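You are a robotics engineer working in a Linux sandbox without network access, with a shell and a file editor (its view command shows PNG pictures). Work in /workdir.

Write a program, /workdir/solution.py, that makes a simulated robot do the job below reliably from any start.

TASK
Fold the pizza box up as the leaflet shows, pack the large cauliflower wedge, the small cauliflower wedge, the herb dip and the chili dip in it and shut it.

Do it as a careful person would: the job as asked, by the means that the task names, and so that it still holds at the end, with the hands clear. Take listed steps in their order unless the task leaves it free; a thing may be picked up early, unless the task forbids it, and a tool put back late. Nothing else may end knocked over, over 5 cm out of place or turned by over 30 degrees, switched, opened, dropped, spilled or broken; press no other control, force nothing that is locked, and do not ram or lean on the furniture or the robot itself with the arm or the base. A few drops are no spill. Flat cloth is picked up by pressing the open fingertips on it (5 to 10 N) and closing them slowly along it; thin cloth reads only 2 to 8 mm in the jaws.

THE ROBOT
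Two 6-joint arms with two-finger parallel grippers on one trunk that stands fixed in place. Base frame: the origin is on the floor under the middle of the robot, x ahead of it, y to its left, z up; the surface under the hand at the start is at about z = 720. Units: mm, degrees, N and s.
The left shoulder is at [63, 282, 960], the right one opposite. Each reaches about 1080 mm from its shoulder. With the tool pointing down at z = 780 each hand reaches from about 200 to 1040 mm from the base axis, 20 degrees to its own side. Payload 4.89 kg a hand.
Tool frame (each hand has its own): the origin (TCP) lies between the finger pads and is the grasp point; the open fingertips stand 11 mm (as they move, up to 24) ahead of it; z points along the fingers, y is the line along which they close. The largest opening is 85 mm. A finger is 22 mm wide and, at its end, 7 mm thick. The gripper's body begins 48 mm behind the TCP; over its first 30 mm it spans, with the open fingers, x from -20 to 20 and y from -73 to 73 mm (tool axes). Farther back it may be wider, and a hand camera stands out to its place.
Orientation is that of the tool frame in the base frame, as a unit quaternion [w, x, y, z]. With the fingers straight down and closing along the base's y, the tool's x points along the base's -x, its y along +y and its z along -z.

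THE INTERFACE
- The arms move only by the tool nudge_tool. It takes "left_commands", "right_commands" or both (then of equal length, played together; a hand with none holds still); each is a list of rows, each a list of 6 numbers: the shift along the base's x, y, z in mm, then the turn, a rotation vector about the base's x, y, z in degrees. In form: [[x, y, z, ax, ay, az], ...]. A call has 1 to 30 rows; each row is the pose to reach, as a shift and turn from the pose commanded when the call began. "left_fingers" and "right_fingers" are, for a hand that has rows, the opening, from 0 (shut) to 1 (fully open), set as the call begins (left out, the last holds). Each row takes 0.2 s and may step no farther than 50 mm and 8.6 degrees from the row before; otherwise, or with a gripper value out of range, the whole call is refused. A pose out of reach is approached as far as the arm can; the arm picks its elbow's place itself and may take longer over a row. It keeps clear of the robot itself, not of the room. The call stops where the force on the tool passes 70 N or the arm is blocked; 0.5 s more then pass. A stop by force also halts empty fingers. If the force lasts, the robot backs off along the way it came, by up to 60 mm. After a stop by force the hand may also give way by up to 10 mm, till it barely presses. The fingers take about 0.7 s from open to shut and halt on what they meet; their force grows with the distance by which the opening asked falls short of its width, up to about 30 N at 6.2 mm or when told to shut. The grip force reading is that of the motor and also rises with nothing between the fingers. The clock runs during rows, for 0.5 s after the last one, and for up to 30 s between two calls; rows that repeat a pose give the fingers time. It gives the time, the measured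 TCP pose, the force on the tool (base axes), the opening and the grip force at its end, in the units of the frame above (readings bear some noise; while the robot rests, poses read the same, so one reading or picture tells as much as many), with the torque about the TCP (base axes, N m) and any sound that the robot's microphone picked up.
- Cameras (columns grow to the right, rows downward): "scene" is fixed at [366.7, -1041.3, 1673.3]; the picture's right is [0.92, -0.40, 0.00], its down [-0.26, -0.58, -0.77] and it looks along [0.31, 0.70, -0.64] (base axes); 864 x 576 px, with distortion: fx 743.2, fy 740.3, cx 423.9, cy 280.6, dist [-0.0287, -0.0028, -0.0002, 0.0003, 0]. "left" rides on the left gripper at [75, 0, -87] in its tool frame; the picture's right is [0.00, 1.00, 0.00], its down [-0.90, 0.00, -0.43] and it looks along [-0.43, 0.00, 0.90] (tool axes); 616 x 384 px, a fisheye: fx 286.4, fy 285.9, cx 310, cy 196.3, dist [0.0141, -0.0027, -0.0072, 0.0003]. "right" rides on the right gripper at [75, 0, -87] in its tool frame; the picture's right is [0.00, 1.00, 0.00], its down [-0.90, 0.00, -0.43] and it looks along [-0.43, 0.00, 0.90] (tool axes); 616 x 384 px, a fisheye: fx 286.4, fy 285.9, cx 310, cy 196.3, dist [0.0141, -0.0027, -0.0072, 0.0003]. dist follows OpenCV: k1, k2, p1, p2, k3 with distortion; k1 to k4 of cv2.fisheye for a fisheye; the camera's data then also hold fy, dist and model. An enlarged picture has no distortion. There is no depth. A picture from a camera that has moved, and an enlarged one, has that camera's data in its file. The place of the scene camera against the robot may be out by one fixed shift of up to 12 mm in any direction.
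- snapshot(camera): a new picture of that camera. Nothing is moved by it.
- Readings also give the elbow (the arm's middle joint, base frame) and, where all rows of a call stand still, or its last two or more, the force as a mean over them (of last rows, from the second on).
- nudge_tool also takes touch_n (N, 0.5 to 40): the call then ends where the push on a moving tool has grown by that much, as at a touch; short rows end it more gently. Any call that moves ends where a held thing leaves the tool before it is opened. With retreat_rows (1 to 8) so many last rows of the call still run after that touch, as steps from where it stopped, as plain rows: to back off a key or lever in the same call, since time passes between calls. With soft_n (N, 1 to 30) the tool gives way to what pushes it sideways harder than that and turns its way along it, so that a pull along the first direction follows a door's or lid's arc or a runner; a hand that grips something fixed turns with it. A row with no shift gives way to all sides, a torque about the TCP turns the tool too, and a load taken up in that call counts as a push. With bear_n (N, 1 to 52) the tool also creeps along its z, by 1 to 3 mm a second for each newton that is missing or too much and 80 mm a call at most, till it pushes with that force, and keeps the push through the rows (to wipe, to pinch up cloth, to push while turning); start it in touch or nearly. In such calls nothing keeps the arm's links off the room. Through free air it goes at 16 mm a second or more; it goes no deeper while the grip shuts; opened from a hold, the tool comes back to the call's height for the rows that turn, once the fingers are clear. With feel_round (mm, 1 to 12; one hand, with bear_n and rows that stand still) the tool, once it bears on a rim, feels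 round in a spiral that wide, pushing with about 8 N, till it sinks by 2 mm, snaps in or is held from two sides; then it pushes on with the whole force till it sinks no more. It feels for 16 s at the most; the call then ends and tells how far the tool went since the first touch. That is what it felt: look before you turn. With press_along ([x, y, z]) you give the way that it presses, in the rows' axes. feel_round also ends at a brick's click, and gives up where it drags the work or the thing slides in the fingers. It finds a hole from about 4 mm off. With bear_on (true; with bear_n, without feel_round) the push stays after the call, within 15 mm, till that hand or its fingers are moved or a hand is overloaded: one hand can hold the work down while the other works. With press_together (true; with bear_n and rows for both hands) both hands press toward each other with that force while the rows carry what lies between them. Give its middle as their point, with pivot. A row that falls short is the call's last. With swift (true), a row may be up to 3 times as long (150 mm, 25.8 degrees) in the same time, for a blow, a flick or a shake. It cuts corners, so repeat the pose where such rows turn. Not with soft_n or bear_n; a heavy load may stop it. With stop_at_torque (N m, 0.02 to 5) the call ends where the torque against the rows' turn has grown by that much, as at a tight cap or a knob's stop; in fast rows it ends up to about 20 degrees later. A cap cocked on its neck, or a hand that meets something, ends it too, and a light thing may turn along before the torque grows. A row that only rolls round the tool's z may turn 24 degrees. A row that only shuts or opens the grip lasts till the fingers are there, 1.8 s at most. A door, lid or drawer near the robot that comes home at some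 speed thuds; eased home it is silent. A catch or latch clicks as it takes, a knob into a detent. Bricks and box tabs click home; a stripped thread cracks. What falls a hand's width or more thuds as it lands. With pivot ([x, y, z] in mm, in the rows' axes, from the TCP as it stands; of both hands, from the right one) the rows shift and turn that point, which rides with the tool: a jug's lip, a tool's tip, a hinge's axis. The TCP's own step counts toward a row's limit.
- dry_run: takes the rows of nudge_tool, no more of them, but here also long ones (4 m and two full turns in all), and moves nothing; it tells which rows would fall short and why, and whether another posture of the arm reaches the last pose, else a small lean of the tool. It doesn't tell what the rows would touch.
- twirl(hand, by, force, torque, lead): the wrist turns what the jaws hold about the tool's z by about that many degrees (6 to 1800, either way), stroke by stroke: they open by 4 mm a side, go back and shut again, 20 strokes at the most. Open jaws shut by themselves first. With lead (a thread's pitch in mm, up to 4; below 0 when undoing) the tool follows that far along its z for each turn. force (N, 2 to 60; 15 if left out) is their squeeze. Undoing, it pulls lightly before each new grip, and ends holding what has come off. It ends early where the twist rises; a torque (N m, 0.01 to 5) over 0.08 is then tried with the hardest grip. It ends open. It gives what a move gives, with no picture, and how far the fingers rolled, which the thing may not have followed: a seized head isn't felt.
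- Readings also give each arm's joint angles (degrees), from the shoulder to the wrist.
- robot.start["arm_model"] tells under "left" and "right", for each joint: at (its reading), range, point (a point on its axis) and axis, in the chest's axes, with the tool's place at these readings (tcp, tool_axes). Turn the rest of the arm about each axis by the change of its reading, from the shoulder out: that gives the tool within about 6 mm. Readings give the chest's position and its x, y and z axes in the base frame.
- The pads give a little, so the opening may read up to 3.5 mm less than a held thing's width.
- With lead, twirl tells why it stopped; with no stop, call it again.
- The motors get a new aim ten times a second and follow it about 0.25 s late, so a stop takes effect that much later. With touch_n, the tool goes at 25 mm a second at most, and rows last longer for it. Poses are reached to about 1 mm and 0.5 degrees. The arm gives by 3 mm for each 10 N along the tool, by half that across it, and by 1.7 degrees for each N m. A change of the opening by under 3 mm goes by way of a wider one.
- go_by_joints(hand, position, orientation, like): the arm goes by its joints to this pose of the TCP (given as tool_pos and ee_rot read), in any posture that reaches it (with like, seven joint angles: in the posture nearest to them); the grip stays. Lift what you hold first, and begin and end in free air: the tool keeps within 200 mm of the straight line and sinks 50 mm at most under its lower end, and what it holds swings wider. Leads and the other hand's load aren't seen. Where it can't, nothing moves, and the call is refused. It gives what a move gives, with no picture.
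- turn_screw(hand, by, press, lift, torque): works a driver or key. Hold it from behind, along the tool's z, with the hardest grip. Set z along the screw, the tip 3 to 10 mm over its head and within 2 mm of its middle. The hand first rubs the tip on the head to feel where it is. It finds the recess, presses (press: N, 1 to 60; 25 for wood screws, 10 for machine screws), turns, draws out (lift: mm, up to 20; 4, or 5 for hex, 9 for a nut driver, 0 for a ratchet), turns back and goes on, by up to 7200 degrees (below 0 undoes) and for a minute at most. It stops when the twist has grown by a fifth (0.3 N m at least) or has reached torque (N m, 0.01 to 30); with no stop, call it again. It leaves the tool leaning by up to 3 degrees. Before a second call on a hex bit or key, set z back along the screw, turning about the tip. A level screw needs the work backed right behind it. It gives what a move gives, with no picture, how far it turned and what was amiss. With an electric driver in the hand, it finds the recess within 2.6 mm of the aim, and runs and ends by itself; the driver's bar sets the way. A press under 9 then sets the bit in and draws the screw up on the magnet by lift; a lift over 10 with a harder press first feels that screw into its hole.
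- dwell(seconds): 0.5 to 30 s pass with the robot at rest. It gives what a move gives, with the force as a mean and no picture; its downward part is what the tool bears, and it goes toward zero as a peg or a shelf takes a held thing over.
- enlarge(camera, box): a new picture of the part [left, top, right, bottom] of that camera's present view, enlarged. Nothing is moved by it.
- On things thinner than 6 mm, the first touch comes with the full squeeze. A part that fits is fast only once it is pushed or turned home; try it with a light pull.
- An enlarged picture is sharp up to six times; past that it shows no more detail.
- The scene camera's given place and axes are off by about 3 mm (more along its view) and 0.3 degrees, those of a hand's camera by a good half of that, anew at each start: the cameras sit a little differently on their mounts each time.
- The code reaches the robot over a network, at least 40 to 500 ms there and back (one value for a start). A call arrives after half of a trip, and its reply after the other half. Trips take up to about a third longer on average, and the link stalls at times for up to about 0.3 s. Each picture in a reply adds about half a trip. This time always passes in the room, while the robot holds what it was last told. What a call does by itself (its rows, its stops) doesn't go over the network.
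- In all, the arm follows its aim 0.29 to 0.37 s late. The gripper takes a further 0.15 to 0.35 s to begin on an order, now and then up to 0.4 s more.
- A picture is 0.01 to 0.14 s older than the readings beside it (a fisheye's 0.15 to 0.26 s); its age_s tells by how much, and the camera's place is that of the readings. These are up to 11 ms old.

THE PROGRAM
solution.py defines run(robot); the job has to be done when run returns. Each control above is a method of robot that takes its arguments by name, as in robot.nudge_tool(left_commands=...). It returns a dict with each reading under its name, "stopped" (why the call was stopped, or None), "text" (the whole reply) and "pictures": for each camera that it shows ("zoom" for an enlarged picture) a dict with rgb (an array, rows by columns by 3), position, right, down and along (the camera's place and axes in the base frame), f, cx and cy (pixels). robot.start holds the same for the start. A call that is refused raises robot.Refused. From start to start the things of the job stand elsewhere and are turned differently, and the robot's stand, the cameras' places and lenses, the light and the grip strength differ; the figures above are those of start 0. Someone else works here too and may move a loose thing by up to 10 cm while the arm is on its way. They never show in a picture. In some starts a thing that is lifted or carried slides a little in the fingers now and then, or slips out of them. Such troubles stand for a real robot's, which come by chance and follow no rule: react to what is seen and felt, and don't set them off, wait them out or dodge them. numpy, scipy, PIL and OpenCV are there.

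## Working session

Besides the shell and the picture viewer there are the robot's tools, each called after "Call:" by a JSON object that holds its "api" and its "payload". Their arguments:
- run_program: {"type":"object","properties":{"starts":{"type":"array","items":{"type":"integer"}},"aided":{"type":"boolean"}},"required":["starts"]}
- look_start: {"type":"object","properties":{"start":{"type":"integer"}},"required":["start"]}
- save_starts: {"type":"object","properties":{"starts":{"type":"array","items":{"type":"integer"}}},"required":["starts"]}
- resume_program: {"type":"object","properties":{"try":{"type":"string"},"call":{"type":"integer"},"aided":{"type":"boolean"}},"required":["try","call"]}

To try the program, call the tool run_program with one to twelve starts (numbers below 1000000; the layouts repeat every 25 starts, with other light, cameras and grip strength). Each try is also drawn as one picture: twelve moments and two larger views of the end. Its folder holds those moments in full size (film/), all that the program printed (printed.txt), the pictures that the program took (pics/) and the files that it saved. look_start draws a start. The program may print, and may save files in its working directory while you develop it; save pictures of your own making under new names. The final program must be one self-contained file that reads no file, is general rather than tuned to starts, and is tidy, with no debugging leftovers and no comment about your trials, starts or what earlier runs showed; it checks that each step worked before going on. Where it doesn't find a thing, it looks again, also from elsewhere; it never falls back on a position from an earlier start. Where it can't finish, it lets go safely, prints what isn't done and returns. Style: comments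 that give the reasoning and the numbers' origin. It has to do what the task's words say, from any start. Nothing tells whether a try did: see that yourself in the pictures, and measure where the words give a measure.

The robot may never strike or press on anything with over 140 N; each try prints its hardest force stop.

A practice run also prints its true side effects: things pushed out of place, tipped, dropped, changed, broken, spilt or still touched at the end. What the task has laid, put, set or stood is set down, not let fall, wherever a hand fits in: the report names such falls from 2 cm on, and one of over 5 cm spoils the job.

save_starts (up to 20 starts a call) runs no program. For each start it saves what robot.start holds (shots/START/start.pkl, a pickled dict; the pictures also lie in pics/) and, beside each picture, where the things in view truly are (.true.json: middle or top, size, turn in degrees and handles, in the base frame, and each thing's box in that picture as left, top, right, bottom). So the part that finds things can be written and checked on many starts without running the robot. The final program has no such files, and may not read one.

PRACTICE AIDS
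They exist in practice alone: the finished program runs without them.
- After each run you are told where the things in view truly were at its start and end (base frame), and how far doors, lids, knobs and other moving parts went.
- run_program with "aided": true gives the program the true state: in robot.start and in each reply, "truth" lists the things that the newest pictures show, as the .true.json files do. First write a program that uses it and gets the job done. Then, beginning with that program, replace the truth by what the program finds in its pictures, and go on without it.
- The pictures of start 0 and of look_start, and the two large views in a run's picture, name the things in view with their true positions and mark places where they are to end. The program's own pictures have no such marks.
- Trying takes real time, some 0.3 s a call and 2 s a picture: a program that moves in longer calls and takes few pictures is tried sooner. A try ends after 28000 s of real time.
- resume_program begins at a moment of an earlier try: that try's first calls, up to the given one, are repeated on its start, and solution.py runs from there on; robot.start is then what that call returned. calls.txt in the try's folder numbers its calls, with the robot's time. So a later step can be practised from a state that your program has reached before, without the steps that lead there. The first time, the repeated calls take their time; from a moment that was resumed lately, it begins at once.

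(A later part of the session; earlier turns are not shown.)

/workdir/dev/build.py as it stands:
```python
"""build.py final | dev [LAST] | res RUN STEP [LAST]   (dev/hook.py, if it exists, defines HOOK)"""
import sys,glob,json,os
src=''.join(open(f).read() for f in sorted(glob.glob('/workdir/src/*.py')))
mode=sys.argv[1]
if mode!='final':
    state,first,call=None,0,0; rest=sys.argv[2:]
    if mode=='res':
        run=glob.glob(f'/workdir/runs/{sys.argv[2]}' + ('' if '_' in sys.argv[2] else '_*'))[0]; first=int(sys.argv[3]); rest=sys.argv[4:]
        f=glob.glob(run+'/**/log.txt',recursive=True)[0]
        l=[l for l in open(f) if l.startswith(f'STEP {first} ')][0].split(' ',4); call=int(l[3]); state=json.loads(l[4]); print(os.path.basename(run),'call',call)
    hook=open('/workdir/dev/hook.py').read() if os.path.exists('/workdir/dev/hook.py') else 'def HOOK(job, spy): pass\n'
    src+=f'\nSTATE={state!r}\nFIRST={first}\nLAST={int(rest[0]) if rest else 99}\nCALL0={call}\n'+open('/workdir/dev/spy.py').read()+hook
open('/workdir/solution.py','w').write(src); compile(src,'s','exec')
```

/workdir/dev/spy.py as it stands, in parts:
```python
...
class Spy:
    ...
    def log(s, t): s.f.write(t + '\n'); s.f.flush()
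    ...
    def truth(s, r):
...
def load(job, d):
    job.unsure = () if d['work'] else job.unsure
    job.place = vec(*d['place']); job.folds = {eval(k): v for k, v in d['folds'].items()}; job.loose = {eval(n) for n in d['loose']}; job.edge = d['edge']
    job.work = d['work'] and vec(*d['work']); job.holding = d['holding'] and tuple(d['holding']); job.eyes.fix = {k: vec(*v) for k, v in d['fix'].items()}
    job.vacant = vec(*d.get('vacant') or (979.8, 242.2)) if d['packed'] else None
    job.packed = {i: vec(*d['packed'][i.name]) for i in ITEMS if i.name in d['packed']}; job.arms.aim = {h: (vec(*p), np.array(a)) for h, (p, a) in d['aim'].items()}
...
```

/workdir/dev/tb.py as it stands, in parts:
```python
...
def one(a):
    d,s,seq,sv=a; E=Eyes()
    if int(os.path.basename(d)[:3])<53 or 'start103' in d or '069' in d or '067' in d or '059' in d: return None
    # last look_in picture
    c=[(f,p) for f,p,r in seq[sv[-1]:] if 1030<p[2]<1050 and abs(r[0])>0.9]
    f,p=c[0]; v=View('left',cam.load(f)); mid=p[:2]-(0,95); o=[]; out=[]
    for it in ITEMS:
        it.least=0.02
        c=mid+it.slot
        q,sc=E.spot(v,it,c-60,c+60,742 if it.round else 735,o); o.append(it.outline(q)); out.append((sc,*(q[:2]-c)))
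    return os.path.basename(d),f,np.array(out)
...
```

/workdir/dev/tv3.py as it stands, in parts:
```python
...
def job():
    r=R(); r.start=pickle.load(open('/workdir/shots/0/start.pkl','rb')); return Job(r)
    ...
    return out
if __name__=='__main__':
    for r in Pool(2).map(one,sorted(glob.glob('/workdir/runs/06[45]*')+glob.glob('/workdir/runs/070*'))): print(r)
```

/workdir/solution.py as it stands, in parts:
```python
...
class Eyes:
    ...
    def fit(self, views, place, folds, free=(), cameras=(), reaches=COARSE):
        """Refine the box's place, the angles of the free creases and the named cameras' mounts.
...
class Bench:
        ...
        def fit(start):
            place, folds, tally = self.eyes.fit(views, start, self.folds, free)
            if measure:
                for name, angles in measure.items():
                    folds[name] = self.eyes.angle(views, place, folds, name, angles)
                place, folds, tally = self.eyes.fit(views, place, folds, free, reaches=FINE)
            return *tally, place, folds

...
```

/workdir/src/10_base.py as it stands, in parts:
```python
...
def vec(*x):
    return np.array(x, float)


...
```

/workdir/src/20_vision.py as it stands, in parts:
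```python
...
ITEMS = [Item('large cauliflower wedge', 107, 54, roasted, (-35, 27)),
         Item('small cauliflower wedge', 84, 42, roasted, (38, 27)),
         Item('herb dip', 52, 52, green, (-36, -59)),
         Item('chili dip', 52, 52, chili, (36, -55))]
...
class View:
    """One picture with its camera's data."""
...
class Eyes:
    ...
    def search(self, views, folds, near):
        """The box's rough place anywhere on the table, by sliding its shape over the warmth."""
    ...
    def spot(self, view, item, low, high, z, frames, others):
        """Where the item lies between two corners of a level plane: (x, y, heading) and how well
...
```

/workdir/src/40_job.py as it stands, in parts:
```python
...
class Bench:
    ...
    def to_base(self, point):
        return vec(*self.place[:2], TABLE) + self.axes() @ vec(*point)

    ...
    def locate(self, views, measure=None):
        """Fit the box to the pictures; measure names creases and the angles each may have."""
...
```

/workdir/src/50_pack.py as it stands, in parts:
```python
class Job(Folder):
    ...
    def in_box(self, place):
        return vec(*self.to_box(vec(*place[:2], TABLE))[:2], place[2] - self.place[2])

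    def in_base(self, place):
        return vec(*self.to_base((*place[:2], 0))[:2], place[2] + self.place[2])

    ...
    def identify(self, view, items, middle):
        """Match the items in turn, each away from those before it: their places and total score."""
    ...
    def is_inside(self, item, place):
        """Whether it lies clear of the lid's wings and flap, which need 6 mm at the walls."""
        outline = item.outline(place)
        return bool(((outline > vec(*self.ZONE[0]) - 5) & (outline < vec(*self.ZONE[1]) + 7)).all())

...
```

```bash
cd /workdir/dev; cat > tw3.py <<'E'
from tv3 import *
D=pickle.load(open('ds.pkl','rb'))
L,S,H,C=ITEMS
F={'front':92,'top':90,'inner':88,'back':5,'lid':0,'flap':60,**{('side',s):90 for s in(-1,1)},**{('wing',s):92 for s in(-1,1)},**{('ear',s,e):90 for s in(-1,1) for e in(-1,1)}}
def one(a):
    d,s,seq,sv=a; n=int(os.path.basename(d)[:3])
    if n<60 or n==69: return None
    T=lay.truth(s%25); j=job(); j.unsure=(); j.edge=590; j.folds=dict(F); V=lambda i: View('left',cam.load(seq[i][0]))
    j.place=vec(700,-100,0)
    if not j.locate([V(sv[0]-1)]): return os.path.basename(d)+' no box'
    v=V(sv[0]); err=lambda it,p: np.r_[p[:2]-T[it.name]['centre'][:2],0 if it.round else (p[2]-T[it.name]['yaw']+180)%360-180]
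    found,tot=max((j.identify(v,ITEMS[::o],j.to_base((130,410,0))) for o in(1,-1)),key=lambda m:m[1]); j.found=found
    out=f"{os.path.basename(d)} {tot:.2f} "+' '.join(str(err(it,found[it])) if it in found else 'NONE' for it in ITEMS)
    for i in(1,2):
        if seq[sv[0]+i][1][2]<940:
            p,q=j.spot(V(sv[0]+i),L,found[L],90); out+=f' | {None if p is None else err(L,p)} {q:.2f}'
    c=[i for i in range(sv[-1],len(seq)) if 1030<seq[i][1][2]<1050 and abs(seq[i][2][0])>0.9]
    if c and 'start103' not in d and n!=67:
        v=V(c[0]); j.found={}; j.locate([v]); out+=' | box'
        for it in ITEMS:
            p,q=j.spot(v,it,j.in_base(vec(*it.slot,0)),80); out+=f' {q:.2f}'
            if p is not None: j.packed[it]=j.in_box(p); out+='' if j.is_inside(it,j.packed[it]) else 'OUT'
    return out
if __name__=='__main__':
    for r in Pool(2).map(one,D):
        if r: print(r.replace('  ',' ').replace('[ ','['))
E
time python3 tw3.py
```

```text
060_start31 3.30 [-0.2 -0.8 0.5] [1.1 1.1 2. ] [-1.2 1.9 0. ] [-1.3 0.5 0. ] | [-0.2 -0.8 -1. ] 0.89 | [-0.2 -0.8 0.5] 0.86 | box 0.89 0.88 0.90 0.88
060_start32 3.09 [-1.2 1.2 -1. ] [-3.5 4.1 -1. ] [-2.8 3.1 0. ] [0.1 3.4 0. ] | [-2.2 1.2 0.5] 0.91 | [-2.2 0.2 0.5] 0.90 | box 0.83 0.75 0.87 0.91
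060_start33 3.26 [0.9 -0.4 1.5] [0.6 -2.5 -1.5] [2.1 -3.5 0. ] [2. -2.1 0. ] | [0.9 -1.4 0. ] 0.88 | [1.9 -3.4 0. ] 0.89 | box 0.84 0.78 0.87 0.88
060_start34 3.35 [-0.9 0.9 -1.5] [0.1 4. 0. ] [0.3 0.9 0. ] [0.5 0.6 0. ] | [-0.9 -1.1 -1.5] 0.86 | [-0.9 -2.1 -1.5] 0.85 | box 0.87 0.81 0.91 0.94
060_start35 3.01 [-0.2 -1.1 -2. ] [-0.3 1.5 -0.5] [-0.1 1.5 0. ] [0.6 1.3 0. ] | [-0.2 -2.1 -2. ] 0.91 | [0.8 -3.1 -0.5] 0.89 | box 0.85 0.83 0.92 0.92
060_start36 3.38 [0. -3.5 -2.5] [0.7 0.7 -2.5] [0.4 -0.9 0. ] [-0.4 -1.7 0. ] | [1. -2.5 2. ] 0.86 | [1. -3.5 2. ] 0.84 | box 0.85 0.80 0.91 0.92
060_start50 3.38 [-5.5 1.6 1. ] [-6.8 1.4 2.5] [-4.3 1.3 0. ] [-4.5 2.1 0. ] | [-2.5 -0.4 1. ] 0.86 | [-2.5 -0.4 1. ] 0.85 | box 0.91 0.87 0.89 0.91
060_start52 3.24 [-2.3 4.1 1. ] [-4.6 2.8 -2. ] [0.7 1.5 0. ] [-0.3 0.6 0. ] | [-1.3 5.1 -0.5] 0.88 | [-1.3 4.1 -0.5] 0.89 | box 0.71 0.64 0.85 0.88
060_start53 3.37 [0.4 -0.3 -0.5] [0.5 1.9 -2. ] [0.4 -0.3 0. ] [0.7 -0.7 0. ] | [0.4 -1.3 -0.5] 0.88 | [-0.6 -3.3 -0.5] 0.86 | box 0.78 0.72 0.91 0.93
064_start12 3.26 [1. -3.6 -0.5] [2. -1.3 1. ] [1.2 -1.9 0. ] [-0.5 -4.  0. ] | [1. -2.6 -0.5] 0.88 | [1. -3.6 -0.5] 0.85 | box 0.91 0.89 0.87 0.87
064_start13 3.51 [-0.1 1.1 -1.5] [-1.2 1.6 0. ] [0.9 0.4 0. ] [0.5 0.3 0. ] | [0.9 -0.9 0. ] 0.89 | [1.9 -1.9 0. ] 0.87 | box 0.90 0.85 0.91 0.92
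064_start14 3.26 [-0.1 0.2 -1. ] [-0.5 -1.5 -2. ] [1.8 -3.4 0. ] [2.1 -2.7 0. ] | [-0.1 0.2 -1. ] 0.92 | [-0.1 -2.8 -1. ] 0.90 | box 0.86 0.81 0.90 0.89
064_start15 2.98 [-1.7 1.3 3. ] [-2.8 2.  0. ] [-2.9 1.1 0. ] [-1.2 -1.9 0. ] | [-0.7 -1.7 1.5] 0.86 | [-0.7 -2.7 1.5] 0.86 | box 0.76 0.67 0.88 0.91
064_start16 3.43 [-2.1 -0.9 1.5] [-1.5 0.3 1.5] [0.7 -1.1 0. ] [-1.1 -0.5 0. ] | [0.9 -1.9 0. ] 0.87 | [-0.1 -2.9 0. ] 0.85 | box 0.86 0.85 0.91 0.89
064_start17 3.42 [-0.3 -4.6 1. ] [-0.3 -3.8 -3. ] [-1.4 -2.8 0. ] [-2.7 -5.  0. ] | [-1.3 -3.6 -0.5] 0.88 | [-1.3 -3.6 -0.5] 0.83 | box 0.87 0.81 0.88 0.87
064_start18 3.40 [0.2 2. -2.5] [0.9 3.2 -1. ] [0.7 2.9 0. ] [-0.1 1.  0. ] | [1.2 0. 2. ] 0.88 | [0.2 -1.  2. ] 0.86 | box 0.88 0.85 0.91 0.92
065_start20 3.22 [1.  0.3 -1. ] [0.3 -2.3 -2.5] [1.6 -0.9 0. ] [0. -0. 0.] | [-0.  1.3 0.5] 0.83 | [-0.  1.3 0.5] 0.85 | box 0.79 0.67 0.88 0.91
065_start21 3.18 [1. 0.7 3.5] [1. 1.7 2. ] [0.4 1. 0. ] [-0.6 -1.2 0. ] | [1. -1.3 -1. ] 0.88 | [1. -2.3 -1. ] 0.85 | box 0.89 0.90 0.92 0.92
065_start22 3.33 [-0.1 2.3 2. ] [-2.  2.8 0.5] [-0.1 1.2 0. ] [-1.7 1.8 0. ] | [-0.1 0.3 2. ] 0.84 | [-0.1 -0.7 2. ] 0.82 | box 0.89 0.82 0.93 0.95
065_start23 3.26 [-3.2 2.8 -2. ] [-1.5 -0.9 -2. ] [-2.3 -0.7 0. ] [-1.4 -0.1 0. ] | [-2.2 0.8 -2. ] 0.90 | [-2.2 -0.2 -0.5] 0.89 | box 0.89 0.84 0.92 0.91
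065_start24 3.11 [-1.  4.5 -3. ] [-1.9 1.  0. ] [-0. -1.1 0. ] [-0.5 -0.6 0. ] | [0.  2.5 -1.5] 0.87 | [-1.  0.5 0. ] 0.87 | box 0.88 0.85 0.91 0.91
067_start19 3.35 [0.1 5.1 1.5] [-0.  1. -1.5] [1. 1.3 0. ] [-0.2 1.3 0. ] | [1.1 -0.9 0. ] 0.89 | [1.1 -0.9 0. ] 0.88
067_start44 no box
070_start100 3.29 [-2.  1.7 1. ] [-1.6 -0.3 2.5] [-0.8 -0.4 0. ] [-1.  0.5 0. ] | [0. -0.3 1. ] 0.88 | [0. -1.3 1. ] 0.86 | box 0.91 0.87 0.90 0.90
070_start101 3.53 [-0.5 -0.8 -1. ] [-0.3 1.3 -1. ] [-1.9 -1.5 0. ] [-0.9 -1.9 0. ] | [-0.5 -2.8 0.5] 0.89 | [-0.5 -3.8 0.5] 0.87 | box 0.75 0.65 0.89 0.92
070_start102 3.12 [-0.3 1.3 1. ] [-2. -0. -2.] [2.3 -1.1 0. ] [1.2 -2.3 0. ] | [0.7 1.3 -0.5] 0.88 | [0.7 1.3 -0.5] 0.89 | box 0.78 0.70 0.87 0.89
070_start103 2.61 [0.6 -2.6 -0.5] [0.1 -0.3 -1.5] [-0.7 0.9 0. ] [1.5 -2.8 0. ] | [0.6 -1.6 -0.5] 0.80
070_start104 3.34 [-1.6 2.5 3. ] [-1.8 0.2 1.5] [-1.1 1.7 0. ] [-0.4 2.1 0. ] | [-0.6 1.5 3. ] 0.80 | [-0.6 2.5 3. ] 0.83 | box 0.85 0.78 0.89 0.93
070_start105 3.28 [-0.3 2.3 1. ] [-2.6 2.6 2. ] [-0.6 1.8 0. ] [-1.2 0.1 0. ] | [-1.3 0.3 0.5] 0.86 | [-1.3 -0.7 0.5] 0.84 | box 0.85 0.79 0.90 0.93
070_start106 3.06 [0.2 1.4 3.5] [0.4 1.4 2. ] [0.4 -0.2 0. ] [0.3 -0.6 0. ] | [0.2 -2.6 -1. ] 0.85 | [0.2 -3.6 -1. ] 0.83 | box 0.91 0.87 0.91 0.91
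070_start107 2.52 [0.4 0.3 2. ] [-1.6 2.9 -1. ] [-3.2 1.9 0. ] NONE | [-0.6 -0.7 0.5] 0.77 | [-0.6 -1.7 1.5] 0.76 | box 0.79 0.86 0.90 0.89
070_start108 3.32 [0.1 -0.1 1.5] [0. -2.2 -1.5] [1. -1.1 0. ] [-1.  0.1 0. ] | [0.1 -1.1 1.5] 0.84 | [1.1 0.9 0. ] 0.84 | box 0.91 0.86 0.89 0.89
070_start113 3.48 [1.5 -0.5 0. ] [1.4 -0.5 -3. ] [-0.2 0.8 0. ] [0.9 -2.3 0. ] | [0.5 -1.5 0. ] 0.91 | [0.5 -1.5 0. ] 0.87 | box 0.89 0.85 0.89 0.89
070_start117 3.34 [0.8 2.7 1. ] [0.7 3.5 -3. ] [-0.1 2.4 0. ] [0.6 2.3 0. ] | [0.8 0.7 -0.5] 0.85 | [0.8 -0.3 -0.5] 0.80 | box 0.88 0.89 0.91 0.90
070_start119 3.34 [-3.7 -2.9 -1.5] [-3.1 -1.4 -1.5] [-1.5 -2.  0. ] [-1.1 -2.8 0. ] | [-0.7 -1.9 0. ] 0.86 | [-0.7 -2.9 1.5] 0.83 | box 0.86 0.81 0.90 0.93
real	0m32.345s
user	0m59.142s
sys	0m2.019s
```

```bash
cd /workdir/dev; cat > t44.py <<'E'
from tw3 import *
d,s,seq,sv=[a for a in D if a[0].endswith('067_start44')][0]
print(seq[sv[0]-1])
for l in open(glob.glob(d+'/**/log.txt',recursive=True)[0]):
    if l.startswith('STEP 6 '): st=json.loads(l.split(' ',4)[4])
j=job(); j.unsure=(); v=View('left',cam.load(seq[sv[0]-1][0]))
for name,folds,place,fix in (('stand-in',F,vec(700,-100,0),None),('logged',{eval(k):x for k,x in st['folds'].items()},vec(*st['place']),st['fix'])):
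    if fix: j.eyes.fix={k:vec(*x) for k,x in fix.items()}
    print(name,j.eyes.fit([v],place,folds)[::2],j.eyes.fix)
E
python3 t44.py; cd ..; python3 dev/build.py final; cp solution.py dev/final_v3.py; md5sum solution.py; awk 'length>100' solution.py; python3 -m pyflakes solution.py 2>&1 | head
```

```text
('/workdir/runs/067_start44/pics/278_left.png', array([ 728.4,   18.8, 1041.6]), array([ 1., -0., -0.]))
stand-in (array([ 726.2, -111.7,   -0.7]), array([ 91, 262])) {'left': array([0., 0., 0., 0., 0., 0.]), 'right': array([0., 0., 0., 0., 0., 0.])}
logged (array([727.1, -74.8,  -1.2]), array([280, 283])) {'left': array([ 0.1,  1.6,  0.4, -0.1,  0.2,  0. ]), 'right': array([ 0.6,  2.1, -4.7, -0.1,  0.1,  0. ])}
284cb91e3a86122bdbe38c06f06bd840  solution.py
python3.13: No module named pyflakes
```

```bash
cd /workdir/dev; cat > tmv.py <<'E'
from tw3 import *
def one(a):
    d,s,seq,sv=a; lg=glob.glob(d+'/**/log.txt',recursive=True)
    if int(os.path.basename(d)[:3])<60 or not lg or '069' in d: return None
    for l in open(lg[0]):
        if l.startswith('STEP 6 '): st=json.loads(l.split(' ',4)[4])
    v=View('left',cam.load(seq[sv[0]-1][0])); P=vec(*st['place']); out=os.path.basename(d)
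    j=job(); j.unsure=(); j.folds={eval(k):x for k,x in st['folds'].items()}; j.loose={eval(n) for n in st['loose']}; j.eyes.fix={k:vec(*x) for k,x in st['fix'].items()}
    out+=f' search {j.eyes.search([v],j.folds,P)-P}'
    for by in ((-27,-25,0),(60,0,0),(0,70,5),(-50,-50,-10)):
        j.place=P+by; ok=j.locate([v]); out+=f' | {int(ok)} {j.place-P if ok else ""}'
    return out
if __name__=='__main__':
    for r in Pool(2).map(one,D):
        if r: print(r.replace('  ',' ').replace('[ ','['))
E
python3 tmv.py
```

```text
060_start31 search [-3. -3.2 0.9] | 1 [-0.8 1.1 -0.1] | 1 [-0.8 1.1 -0.1] | 1 [-0.8 1.1 -0.1] | 1 [-0.8 1.1 -0.1]
060_start32 search [-1.1 -1.5 -0.9] | 1 [-1.1 1.3 -0.3] | 1 [-1.1 1.2 -0.4] | 1 [-1.1 1.2 -0.4] | 1 [-1.2 1.3 -0.3]
060_start33 search [-3.6 -2.9 0.8] | 1 [-0.4 0.3 -0.2] | 1 [-0.4 0.3 -0.2] | 1 [-0.4 0.4 -0.2] | 1 [-0.4 0.2 -0.2]
060_start34 search [-3.2 2.8 -0.2] | 1 [-2.  1.1 -0.2] | 1 [-2.  1.2 -0.2] | 1 [-2.  1.1 -0.1] | 1 [-2.  1.2 -0.2]
060_start35 search [-0.4 0.2 -0.5] | 1 [-0.8 1.1 -0.3] | 1 [-0.8 1.1 -0.3] | 1 [-0.8 1.1 -0.3] | 1 [-0.8 1.1 -0.3]
060_start36 search [2.8 -2. -1.4] | 1 [-0.6 0. -0.1] | 1 [-0.6 0. -0.1] | 1 [-0.6 0. -0.1] | 1 [-0.6 0.1 -0.1]
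060_start50 search [0.8 4.1 0. ] | 1 [-0.3 1.2 -0.1] | 1 [-0.3 1.1 -0.1] | 1 [-0.4 1.1 -0.1] | 1 [-0.3 1.2 -0.1]
060_start52 search [-1.8 -1.5 -0.2] | 1 [-0.9 1.5 -0.2] | 1 [-0.9 1.5 -0.2] | 1 [-0.9 1.5 -0.2] | 1 [-0.9 1.5 -0.2]
060_start53 search [-4.4 3.8 0.4] | 1 [-0.9 2.4 -0.2] | 1 [-0.9 2.4 -0.2] | 1 [-0.9 2.4 -0.2] | 1 [-0.9 2.4 -0.2]
067_start19 search [0.1 -0.5 0.1] | 1 [-0.5 1.7 -0.2] | 1 [-0.5 1.7 -0.2] | 1 [-0.5 1.7 -0.2] | 1 [-0.5 1.7 -0.2]
067_start44 search [-2.3 1.3 1.4] | 1 [0. 1.5 0.3] | 1 [0. 1.5 0.3] | 1 [0. 1.5 0.3] | 1 [0. 1.5 0.3]
```

Call:
{"api": "run_program", "payload": {"starts": [103,109,110,111,112,114,115,116,118,120,121,122], "aided": false}}

```text
start 103: the program ran to its end; ended at 929 s after 368 calls; force stops 0; side effects: none; picture: runs/071_start103/film.png
truly, at the start (base frame, mm): pizza box middle [728.0, -89.0, 721.0], turned 177.0 degrees; large cauliflower wedge middle [822.0, 236.0, 734.0], turned -94.0 degrees; pizza box inside top [728.0, -91.0, 723.0], turned 177.0 degrees; small cauliflower wedge middle [910.0, 229.0, 734.0], turned 86.0 degrees; herb dip middle [730.0, 283.0, 734.0], turned -94.0 degrees; chili dip middle [725.0, 201.0, 734.0], turned -94.0 degrees; pizza box back wall middle [722.0, -223.0, 721.0], turned to -0.0 degrees (shut 90.0, open 0.0); pizza box lid middle [716.0, -352.0, 721.0], turned to 0.0 degrees (shut 90.0, open 0.0); pizza box right back ear middle [593.0, -215.0, 721.0], turned to 0.0 degrees (shut 90.0, open 0.0); pizza box right lid wing middle [597.0, -350.0, 721.0], turned to 0.0 degrees (shut 90.0, open 0.0); pizza box left back ear middle [851.0, -228.0, 721.0], turned to 0.0 degrees (shut 90.0, open 0.0); pizza box left lid wing middle [834.0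, -361.0, 721.0], turned to 0.0 degrees (shut 90.0, open 0.0); small sheet pan middle [817.0, 236.0, 725.0], turned -94.0 degrees; pizza box right side middle [599.0, -83.0, 721.0], turned to -0.0 degrees (shut 90.0, open 0.0); pizza box lid flap middle [710.0, -476.0, 721.0], turned to 0.0 degrees (shut 90.0, open 0.0); pizza box left side middle [857.0, -95.0, 721.0], turned to 0.0 degrees (shut 90.0, open 0.0)
truly, at the end (base frame, mm): pizza box wall top middle [703.0, -14.0, 776.0], turned to 94.3 degrees (shut 90.0, open 0.0); pizza box lid flap middle [703.0, -22.0, 752.0], turned to 87.1 degrees (shut 90.0, open 0.0); pizza box front wall middle [703.0, -11.0, 749.0], turned to 89.5 degrees (shut 90.0, open 0.0); pizza box inner wall middle [703.0, -18.0, 749.0], turned to 84.9 degrees (shut 90.0, open 0.0); pizza box back wall middle [703.0, -225.0, 749.0], turned to 87.8 degrees (shut 90.0, open 0.0); pizza box lid middle [703.0, -125.0, 776.0], turned to 92.7 degrees (shut 90.0, open 0.0); pizza box left lid wing middle [798.0, -121.0, 754.0], turned to 96.1 degrees (shut 90.0, open 0.0); pizza box left side middle [805.0, -118.0, 749.0], turned to 89.7 degrees (shut 90.0, open 0.0); pizza box right back ear middle [631.0, -221.0, 749.0], turned to 89.5 degrees (shut 90.0, open 0.0); pizza box right lid wing middle [608.0, -121.0, 754.0], turned to 93.9 degrees (shut 90.0, open 0.0); pizza box right side middle [601.0, -118.0, 749.0], turned to 89.7 degrees (shut 90.0, open 0.0); small sheet pan middle [817.0, 236.0, 725.0], turned -94.0 degrees; pizza box leaflet middle [1159.0, -93.0, 853.0], turned -94.0 degrees
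truly, parts that move: pizza box back wall turns from 90 (shut) to 0 (open) degrees: -0 at the start, -1 to 90.5 on the way, 87.8 at the end; pizza box lid turns from 90 (shut) to 0 (open) degrees: 0 at the start, -0.2 to 92.7 on the way, 92.7 at the end; pizza box right back ear turns from 90 (shut) to 0 (open) degrees: 0 at the start, -26.5 to 147 on the way, 89.5 at the end; pizza box right lid wing turns from 90 (shut) to 0 (open) degrees: 0 at the start, 0 to 158.7 on the way, 93.9 at the end; pizza box left back ear turns from 90 (shut) to 0 (open) degrees: 0 at the start, -30.4 to 145 on the way, 89.5 at the end; pizza box left lid wing turns from 90 (shut) to 0 (open) degrees: 0 at the start, 0 to 163.3 on the way, 96.1 at the end; pizza box right side turns from 90 (shut) to 0 (open) degrees: -0 at the start, -0 to 145.9 on the way, 89.7 at the end; pizza box lid flap turns from 90 (shut) to 0 (open) degrees: 0 at the start, 0 to 106.4 on the way, 87.1 at the end
Could not pack the herb dip: it has been moved.
The box is folded, packed and shut.

start 109: the program ran to its end; ended at 897 s after 356 calls; force stops 0; side effects: none; picture: runs/071_start109/film.png
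truly, at the start (base frame, mm): pizza box middle [789.0, -66.0, 721.0], turned 180.0 degrees; large cauliflower wedge middle [777.0, 268.0, 734.0], turned -93.0 degrees; pizza box inside top [789.0, -67.0, 723.0], turned 180.0 degrees; small cauliflower wedge middle [864.0, 261.0, 734.0], turned 87.0 degrees; herb dip middle [684.0, 312.0, 734.0], turned -93.0 degrees; chili dip middle [680.0, 230.0, 734.0], turned -93.0 degrees; pizza box right side middle [660.0, -66.0, 721.0], turned to 0.0 degrees (shut 90.0, open 0.0); pizza box right back ear middle [660.0, -198.0, 721.0], turned to 0.0 degrees (shut 90.0, open 0.0); pizza box back wall middle [789.0, -200.0, 721.0], turned to -0.0 degrees (shut 90.0, open 0.0); pizza box right front ear middle [660.0, 67.0, 721.0], turned to -0.0 degrees (shut 90.0, open 0.0); pizza box right lid wing middle [670.0, -333.0, 721.0], turned to 0.0 degrees (shut 90.0, open 0.0); small sheet pan middle [772.0, 267.0, 725.0], turned -93.0 degrees; pizza box front wall middle [789.0, 69.0, 721.0], turned to -0.0 degrees (shut 90.0, open 0.0); pizza box lid middle [789.0, -329.0, 721.0], turned to 0.0 degrees (shut 90.0, open 0.0); pizza box wall top middle [789.0, 100.0, 721.0], turned to -0.0 degrees (shut 90.0, open 0.0); pizza box left side middle [918.0, -66.0, 721.0], turned to 0.0 degrees (shut 90.0, open 0.0)
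truly, at the end (base frame, mm): pizza box inside top [707.0, -101.0, 723.0], turned 180.0 degrees; pizza box wall top middle [708.0, 5.0, 776.0], turned to 93.5 degrees (shut 90.0, open 0.0); pizza box lid flap middle [708.0, -4.0, 751.0], turned to 86.9 degrees (shut 90.0, open 0.0); pizza box front wall middle [708.0, 8.0, 749.0], turned to 89.5 degrees (shut 90.0, open 0.0); pizza box inner wall middle [708.0, 1.0, 749.0], turned to 85.7 degrees (shut 90.0, open 0.0); pizza box back wall middle [707.0, -207.0, 749.0], turned to 87.8 degrees (shut 90.0, open 0.0); pizza box lid middle [707.0, -106.0, 775.0], turned to 92.8 degrees (shut 90.0, open 0.0); pizza box left lid wing middle [803.0, -103.0, 753.0], turned to 94.6 degrees (shut 90.0, open 0.0); pizza box left side middle [809.0, -100.0, 749.0], turned to 89.6 degrees (shut 90.0, open 0.0); pizza box right lid wing middle [612.0, -102.0, 753.0], turned to 93.3 degrees (shut 90.0, open 0.0); pizza box right side middle [606.0, -98.0, 749.0], turned to 89.6 degrees (shut 90.0, open 0.0); small sheet pan middle [772.0, 267.0, 725.0], turned -93.0 degrees; pizza box leaflet middle [1166.0, -196.0, 853.0], turned -87.0 degrees
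truly, parts that move: pizza box right side turns from 90 (shut) to 0 (open) degrees: 0 at the start, 0 to 146.8 on the way, 89.6 at the end; pizza box right back ear turns from 90 (shut) to 0 (open) degrees: 0 at the start, -27.9 to 144.8 on the way, 89.5 at the end; pizza box back wall turns from 90 (shut) to 0 (open) degrees: -0 at the start, -2.4 to 90.5 on the way, 87.8 at the end; pizza box right front ear turns from 90 (shut) to 0 (open) degrees: -0 at the start, -27.9 to 146.9 on the way, 89.6 at the end; pizza box right lid wing turns from 90 (shut) to 0 (open) degrees: 0 at the start, 0 to 157.9 on the way, 93.3 at the end; pizza box front wall turns from 90 (shut) to 0 (open) degrees: -0 at the start, -0 to 90.6 on the way, 89.5 at the end; pizza box lid turns from 90 (shut) to 0 (open) degrees: 0 at the start, -0.2 to 92.8 on the way, 92.8 at the end; pizza box wall top turns from 90 (shut) to 0 (open) degrees: -0 at the start, -0 to 98.2 on the way, 93.5 at the end
The box is folded, packed and shut.

start 110: the program ran to its end; ended at 797 s after 364 calls; force stops 0; side effects: none; picture: runs/071_start110/film.png
truly, at the start (base frame, mm): pizza box middle [738.0, -92.0, 721.0], turned -170.0 degrees; large cauliflower wedge middle [829.0, 286.0, 734.0], turned -71.0 degrees; pizza box inside top [738.0, -94.0, 723.0], turned -170.0 degrees; small cauliflower wedge middle [913.0, 312.0, 734.0], turned 109.0 degrees; herb dip middle [726.0, 294.0, 734.0], turned -71.0 degrees; chili dip middle [752.0, 216.0, 734.0], turned -71.0 degrees; pizza box right side middle [611.0, -115.0, 721.0], turned to 0.0 degrees (shut 90.0, open 0.0); pizza box right back ear middle [635.0, -246.0, 721.0], turned to 0.0 degrees (shut 90.0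, open 0.0); pizza box right front ear middle [587.0, 15.0, 721.0], turned to -0.0 degrees (shut 90.0, open 0.0); small sheet pan middle [825.0, 284.0, 725.0], turned -71.0 degrees; pizza box back wall middle [762.0, -224.0, 721.0], turned to -0.0 degrees (shut 90.0, open 0.0); pizza box right lid wing middle [670.0, -376.0, 721.0], turned to 0.0 degrees (shut 90.0, open 0.0); pizza box front wall middle [714.0, 40.0, 721.0], turned to -0.0 degrees (shut 90.0, open 0.0); pizza box wall top middle [708.0, 70.0, 721.0], turned to -0.0 degrees (shut 90.0, open 0.0); pizza box lid middle [786.0, -351.0, 721.0], turned to 0.0 degrees (shut 90.0, open 0.0); pizza box inner wall middle [703.0, 100.0, 721.0], turned to 0.0 degrees (shut 90.0, open 0.0)
truly, at the end (base frame, mm): pizza box middle [706.0, -120.0, 721.0], turned 180.0 degrees; pizza box inside top [706.0, -121.0, 723.0], turned 180.0 degrees; pizza box wall top middle [706.0, -16.0, 776.0], turned to 93.8 degrees (shut 90.0, open 0.0); pizza box lid flap middle [706.0, -25.0, 751.0], turned to 86.9 degrees (shut 90.0, open 0.0); pizza box front wall middle [706.0, -13.0, 749.0], turned to 89.5 degrees (shut 90.0, open 0.0); pizza box inner wall middle [706.0, -20.0, 749.0], turned to 85.4 degrees (shut 90.0, open 0.0); pizza box back wall middle [706.0, -227.0, 749.0], turned to 87.8 degrees (shut 90.0, open 0.0); pizza box lid middle [706.0, -127.0, 775.0], turned to 92.9 degrees (shut 90.0, open 0.0); pizza box left lid wing middle [802.0, -124.0, 753.0], turned to 94.1 degrees (shut 90.0, open 0.0); pizza box left side middle [808.0, -120.0, 749.0], turned to 89.7 degrees (shut 90.0, open 0.0); pizza box right lid wing middle [611.0, -123.0, 753.0], turned to 94.2 degrees (shut 90.0, open 0.0); pizza box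 right side middle [604.0, -120.0, 749.0], turned to 89.7 degrees (shut 90.0, open 0.0); small sheet pan middle [825.0, 284.0, 725.0], turned -71.0 degrees; pizza box leaflet middle [1103.0, -150.0, 853.0], turned -77.0 degrees
truly, parts that move: pizza box right side turns from 90 (shut) to 0 (open) degrees: 0 at the start, 0 to 146.3 on the way, 89.7 at the end; pizza box right back ear turns from 90 (shut) to 0 (open) degrees: 0 at the start, -27.7 to 146.1 on the way, 89.5 at the end; pizza box right front ear turns from 90 (shut) to 0 (open) degrees: -0 at the start, -27.8 to 147.3 on the way, 89.6 at the end; pizza box back wall turns from 90 (shut) to 0 (open) degrees: -0 at the start, -2.3 to 90.5 on the way, 87.8 at the end; pizza box right lid wing turns from 90 (shut) to 0 (open) degrees: 0 at the start, 0 to 160.3 on the way, 94.2 at the end; pizza box front wall turns from 90 (shut) to 0 (open) degrees: -0 at the start, -0 to 90.6 on the way, 89.5 at the end; pizza box wall top turns from 90 (shut) to 0 (open) degrees: -0 at the start, -0 to 98 on the way, 93.8 at the end; pizza box lid turns from 90 (shut) to 0 (open) degrees: 0 at the start, -0.2 to 92.9 on the way, 92.9 at the end
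The box is folded, packed and shut.

start 111: the program ran to its end; ended at 822 s after 353 calls; force stops 0; side effects: none; picture: runs/071_start111/film.png
truly, at the start (base frame, mm): pizza box middle [819.0, -53.0, 721.0], turned 169.0 degrees; large cauliflower wedge middle [825.0, 292.0, 734.0], turned -96.0 degrees; pizza box inside top [819.0, -54.0, 723.0], turned 169.0 degrees; small cauliflower wedge middle [912.0, 280.0, 734.0], turned 84.0 degrees; herb dip middle [735.0, 342.0, 734.0], turned -96.0 degrees; chili dip middle [726.0, 261.0, 734.0], turned -96.0 degrees; door lever middle [489.0, 622.0, 1021.0], turned to -0.0 degrees (shut 0.0, open 40.0); pizza box right back ear middle [667.0, -158.0, 721.0], turned to 0.0 degrees (shut 90.0, open 0.0); pizza box right lid wing middle [651.0, -292.0, 721.0], turned to 0.0 degrees (shut 90.0, open 0.0); pizza box right side middle [692.0, -28.0, 721.0], turned to 0.0 degrees (shut 90.0, open 0.0); small sheet pan middle [820.0, 291.0, 725.0], turned -96.0 degrees; pizza box back wall middle [793.0, -184.0, 721.0], turned to -0.0 degrees (shut 90.0, open 0.0); pizza box lid middle [768.0, -311.0, 721.0], turned to 0.0 degrees (shut 90.0, open 0.0); door middle [200.0, 622.0, 999.0], turned to 0.0 degrees (shut 0.0, open 100.0); pizza box right front ear middle [718.0, 102.0, 721.0], turned to -0.0 degrees (shut 90.0, open 0.0); pizza box lid flap middle [744.0, -433.0, 721.0], turned to 0.0 degrees (shut 90.0, open 0.0)
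truly, at the end (base frame, mm): pizza box wall top middle [713.0, 15.0, 776.0], turned to 94.4 degrees (shut 90.0, open 0.0); pizza box lid flap middle [713.0, 7.0, 752.0], turned to 87.2 degrees (shut 90.0, open 0.0); pizza box front wall middle [713.0, 19.0, 749.0], turned to 89.5 degrees (shut 90.0, open 0.0); pizza box inner wall middle [713.0, 12.0, 749.0], turned to 84.8 degrees (shut 90.0, open 0.0); pizza box back wall middle [710.0, -196.0, 749.0], turned to 87.7 degrees (shut 90.0, open 0.0); pizza box lid middle [712.0, -95.0, 776.0], turned to 92.6 degrees (shut 90.0, open 0.0); pizza box left lid wing middle [807.0, -93.0, 754.0], turned to 93.8 degrees (shut 90.0, open 0.0); pizza box left side middle [813.0, -90.0, 749.0], turned to 89.7 degrees (shut 90.0, open 0.0); pizza box right lid wing middle [616.0, -90.0, 754.0], turned to 94.0 degrees (shut 90.0, open 0.0); pizza box right side middle [610.0, -86.0, 749.0], turned to 89.7 degrees (shut 90.0, open 0.0); small sheet pan middle [820.0, 291.0, 725.0], turned -96.0 degrees; pizza box leaflet middle [1106.0, -188.0, 853.0], turned -106.0 degrees
truly, parts that move: door lever turns from 0 (shut) to 40 (open) degrees: -0 at the start, -0 to -0 on the way, -0 at the end; pizza box right back ear turns from 90 (shut) to 0 (open) degrees: 0 at the start, -27.1 to 147.4 on the way, 89.5 at the end; pizza box right lid wing turns from 90 (shut) to 0 (open) degrees: 0 at the start, 0 to 159.4 on the way, 94 at the end; pizza box right side turns from 90 (shut) to 0 (open) degrees: 0 at the start, 0 to 146.1 on the way, 89.7 at the end; pizza box back wall turns from 90 (shut) to 0 (open) degrees: -0 at the start, -1.7 to 90.5 on the way, 87.7 at the end; pizza box lid turns from 90 (shut) to 0 (open)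 degrees: 0 at the start, -0.2 to 92.6 on the way, 92.6 at the end; door turns from 0 (shut) to 100 (open) degrees: 0 at the start, 0 to 0 on the way, 0 at the end; pizza box right front ear turns from 90 (shut) to 0 (open) degrees: -0 at the start, -27.2 to 146.4 on the way, 89.6 at the end
The box is folded, packed and shut.

start 112: the program ran to its end; ended at 802 s after 344 calls; force stops 0; side effects: none; picture: runs/071_start112/film.png
truly, at the start (base frame, mm): pizza box middle [754.0, -110.0, 721.0], turned 175.0 degrees; large cauliflower wedge middle [844.0, 225.0, 734.0], turned -94.0 degrees; pizza box inside top [754.0, -111.0, 723.0], turned 175.0 degrees; small cauliflower wedge middle [931.0, 217.0, 734.0], turned 86.0 degrees; herb dip middle [752.0, 273.0, 734.0], turned -94.0 degrees; chili dip middle [746.0, 191.0, 734.0], turned -94.0 degrees; pizza box right side middle [625.0, -99.0, 721.0], turned to 0.0 degrees (shut 90.0, open 0.0); pizza box right back ear middle [615.0, -231.0, 721.0], turned to 0.0 degrees (shut 90.0, open 0.0); pizza box right front ear middle [636.0, 33.0, 721.0], turned to -0.0 degrees (shut 90.0, open 0.0); pizza box back wall middle [743.0, -243.0, 721.0], turned to -0.0 degrees (shut 90.0, open 0.0); pizza box right lid wing middle [614.0, -366.0, 721.0], turned to 0.0 degrees (shut 90.0, open 0.0); pizza box front wall middle [765.0, 24.0, 721.0], turned to -0.0 degrees (shut 90.0, open 0.0); small sheet pan middle [839.0, 225.0, 725.0], turned -94.0 degrees; pizza box lid middle [733.0, -372.0, 721.0], turned to 0.0 degrees (shut 90.0, open 0.0); pizza box wall top middle [768.0, 55.0, 721.0], turned to -0.0 degrees (shut 90.0, open 0.0); pizza box inner wall middle [770.0, 85.0, 721.0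], turned to 0.0 degrees (shut 90.0, open 0.0)
truly, at the end (base frame, mm): pizza box wall top middle [709.0, -28.0, 776.0], turned to 94.4 degrees (shut 90.0, open 0.0); pizza box lid flap middle [709.0, -36.0, 752.0], turned to 87.1 degrees (shut 90.0, open 0.0); pizza box front wall middle [709.0, -24.0, 749.0], turned to 89.5 degrees (shut 90.0, open 0.0); pizza box inner wall middle [709.0, -31.0, 749.0], turned to 84.8 degrees (shut 90.0, open 0.0); pizza box back wall middle [707.0, -239.0, 749.0], turned to 87.7 degrees (shut 90.0, open 0.0); pizza box lid middle [708.0, -138.0, 776.0], turned to 92.7 degrees (shut 90.0, open 0.0); pizza box left lid wing middle [803.0, -135.0, 754.0], turned to 93.4 degrees (shut 90.0, open 0.0); pizza box left side middle [809.0, -132.0, 749.0], turned to 89.7 degrees (shut 90.0, open 0.0); pizza box right lid wing middle [612.0, -134.0, 754.0], turned to 93.7 degrees (shut 90.0, open 0.0); pizza box right side middle [606.0, -130.0, 749.0], turned to 89.7 degrees (shut 90.0, open 0.0); small sheet pan middle [839.0, 225.0, 725.0], turned -94.0 degrees; pizza box leaflet middle [1092.0, -196.0, 853.0], turned -88.0 degrees
truly, parts that move: pizza box right side turns from 90 (shut) to 0 (open) degrees: 0 at the start, 0 to 146.8 on the way, 89.7 at the end; pizza box right back ear turns from 90 (shut) to 0 (open) degrees: 0 at the start, -27.9 to 146.9 on the way, 89.5 at the end; pizza box right front ear turns from 90 (shut) to 0 (open) degrees: -0 at the start, -27.9 to 146.7 on the way, 89.6 at the end; pizza box back wall turns from 90 (shut) to 0 (open) degrees: -0 at the start, -0.9 to 90.5 on the way, 87.7 at the end; pizza box right lid wing turns from 90 (shut) to 0 (open) degrees: 0 at the start, 0 to 158.9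 on the way, 93.7 at the end; pizza box front wall turns from 90 (shut) to 0 (open) degrees: -0 at the start, -0.1 to 90.5 on the way, 89.5 at the end; pizza box lid turns from 90 (shut) to 0 (open) degrees: 0 at the start, -0.2 to 92.7 on the way, 92.7 at the end; pizza box wall top turns from 90 (shut) to 0 (open) degrees: -0 at the start, -0 to 97.8 on the way, 94.4 at the end
The box is folded, packed and shut.

start 114: the program ran to its end; ended at 763 s after 354 calls; force stops 0; side effects: none; picture: runs/071_start114/film.png
truly, at the start (base frame, mm): pizza box middle [762.0, -68.0, 721.0], turned 165.0 degrees; large cauliflower wedge middle [833.0, 276.0, 734.0], turned 95.0 degrees; pizza box inside top [762.0, -69.0, 723.0], turned 165.0 degrees; small cauliflower wedge middle [745.0, 269.0, 734.0], turned -85.0 degrees; herb dip middle [931.0, 245.0, 734.0], turned 95.0 degrees; chili dip middle [923.0, 326.0, 734.0], turned 95.0 degrees; door lever middle [489.0, 622.0, 1021.0], turned to -0.0 degrees (shut 0.0, open 40.0); pizza box right back ear middle [603.0, -162.0, 721.0], turned to 0.0 degrees (shut 90.0, open 0.0); pizza box right lid wing middle [577.0, -294.0, 721.0], turned to 0.0 degrees (shut 90.0, open 0.0); pizza box right side middle [638.0, -34.0, 721.0], turned to 0.0 degrees (shut 90.0, open 0.0); pizza box back wall middle [727.0, -197.0, 721.0], turned to -0.0 degrees (shut 90.0, open 0.0); pizza box lid middle [693.0, -322.0, 721.0], turned to 0.0 degrees (shut 90.0, open 0.0); door middle [200.0, 622.0, 999.0], turned to 0.0 degrees (shut 0.0, open 100.0); pizza box right front ear middle [673.0, 94.0, 721.0], turned to -0.0 degrees (shut 90.0, open 0.0); pizza box lid flap middle [661.0, -442.0, 721.0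], turned to 0.0 degrees (shut 90.0, open 0.0); pizza box left back ear middle [852.0, -229.0, 721.0], turned to 0.0 degrees (shut 90.0, open 0.0)
truly, at the end (base frame, mm): pizza box middle [706.0, -97.0, 721.0], turned 180.0 degrees; pizza box wall top middle [706.0, 6.0, 776.0], turned to 94.4 degrees (shut 90.0, open 0.0); pizza box lid flap middle [706.0, -2.0, 752.0], turned to 87.1 degrees (shut 90.0, open 0.0); pizza box front wall middle [706.0, 10.0, 749.0], turned to 89.5 degrees (shut 90.0, open 0.0); pizza box inner wall middle [706.0, 3.0, 749.0], turned to 84.9 degrees (shut 90.0, open 0.0); pizza box back wall middle [705.0, -205.0, 749.0], turned to 87.7 degrees (shut 90.0, open 0.0); pizza box lid middle [706.0, -104.0, 776.0], turned to 92.7 degrees (shut 90.0, open 0.0); pizza box left side middle [807.0, -98.0, 749.0], turned to 89.7 degrees (shut 90.0, open 0.0); pizza box right lid wing middle [610.0, -100.0, 754.0], turned to 93.7 degrees (shut 90.0, open 0.0); pizza box right side middle [604.0, -96.0, 749.0], turned to 89.7 degrees (shut 90.0, open 0.0); small sheet pan middle [838.0, 277.0, 725.0], turned 95.0 degrees; pizza box leaflet middle [1163.0, -215.0, 853.0], turned -93.0 degrees
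truly, parts that move: door lever turns from 0 (shut) to 40 (open) degrees: -0 at the start, -0 to -0 on the way, -0 at the end; pizza box right back ear turns from 90 (shut) to 0 (open) degrees: 0 at the start, -28.2 to 147.1 on the way, 89.5 at the end; pizza box right lid wing turns from 90 (shut) to 0 (open) degrees: 0 at the start, 0 to 159.3 on the way, 93.7 at the end; pizza box right side turns from 90 (shut) to 0 (open) degrees: 0 at the start, 0 to 147 on the way, 89.7 at the end; pizza box back wall turns from 90 (shut) to 0 (open) degrees: -0 at the start, -1.3 to 90.5 on the way, 87.7 at the end; pizza box lid turns from 90 (shut) to 0 (open) degrees: 0 at the start, -0.2 to 92.7 on the way, 92.7 at the end; door turns from 0 (shut) to 100 (open) degrees: 0 at the start, 0 to 0 on the way, 0 at the end; pizza box right front ear turns from 90 (shut) to 0 (open) degrees: -0 at the start, -28.2 to 145.2 on the way, 89.6 at the end
The box is folded, packed and shut.

start 115: the program ran to its end; ended at 879 s after 356 calls; force stops 0; side effects: none; picture: runs/071_start115/film.png
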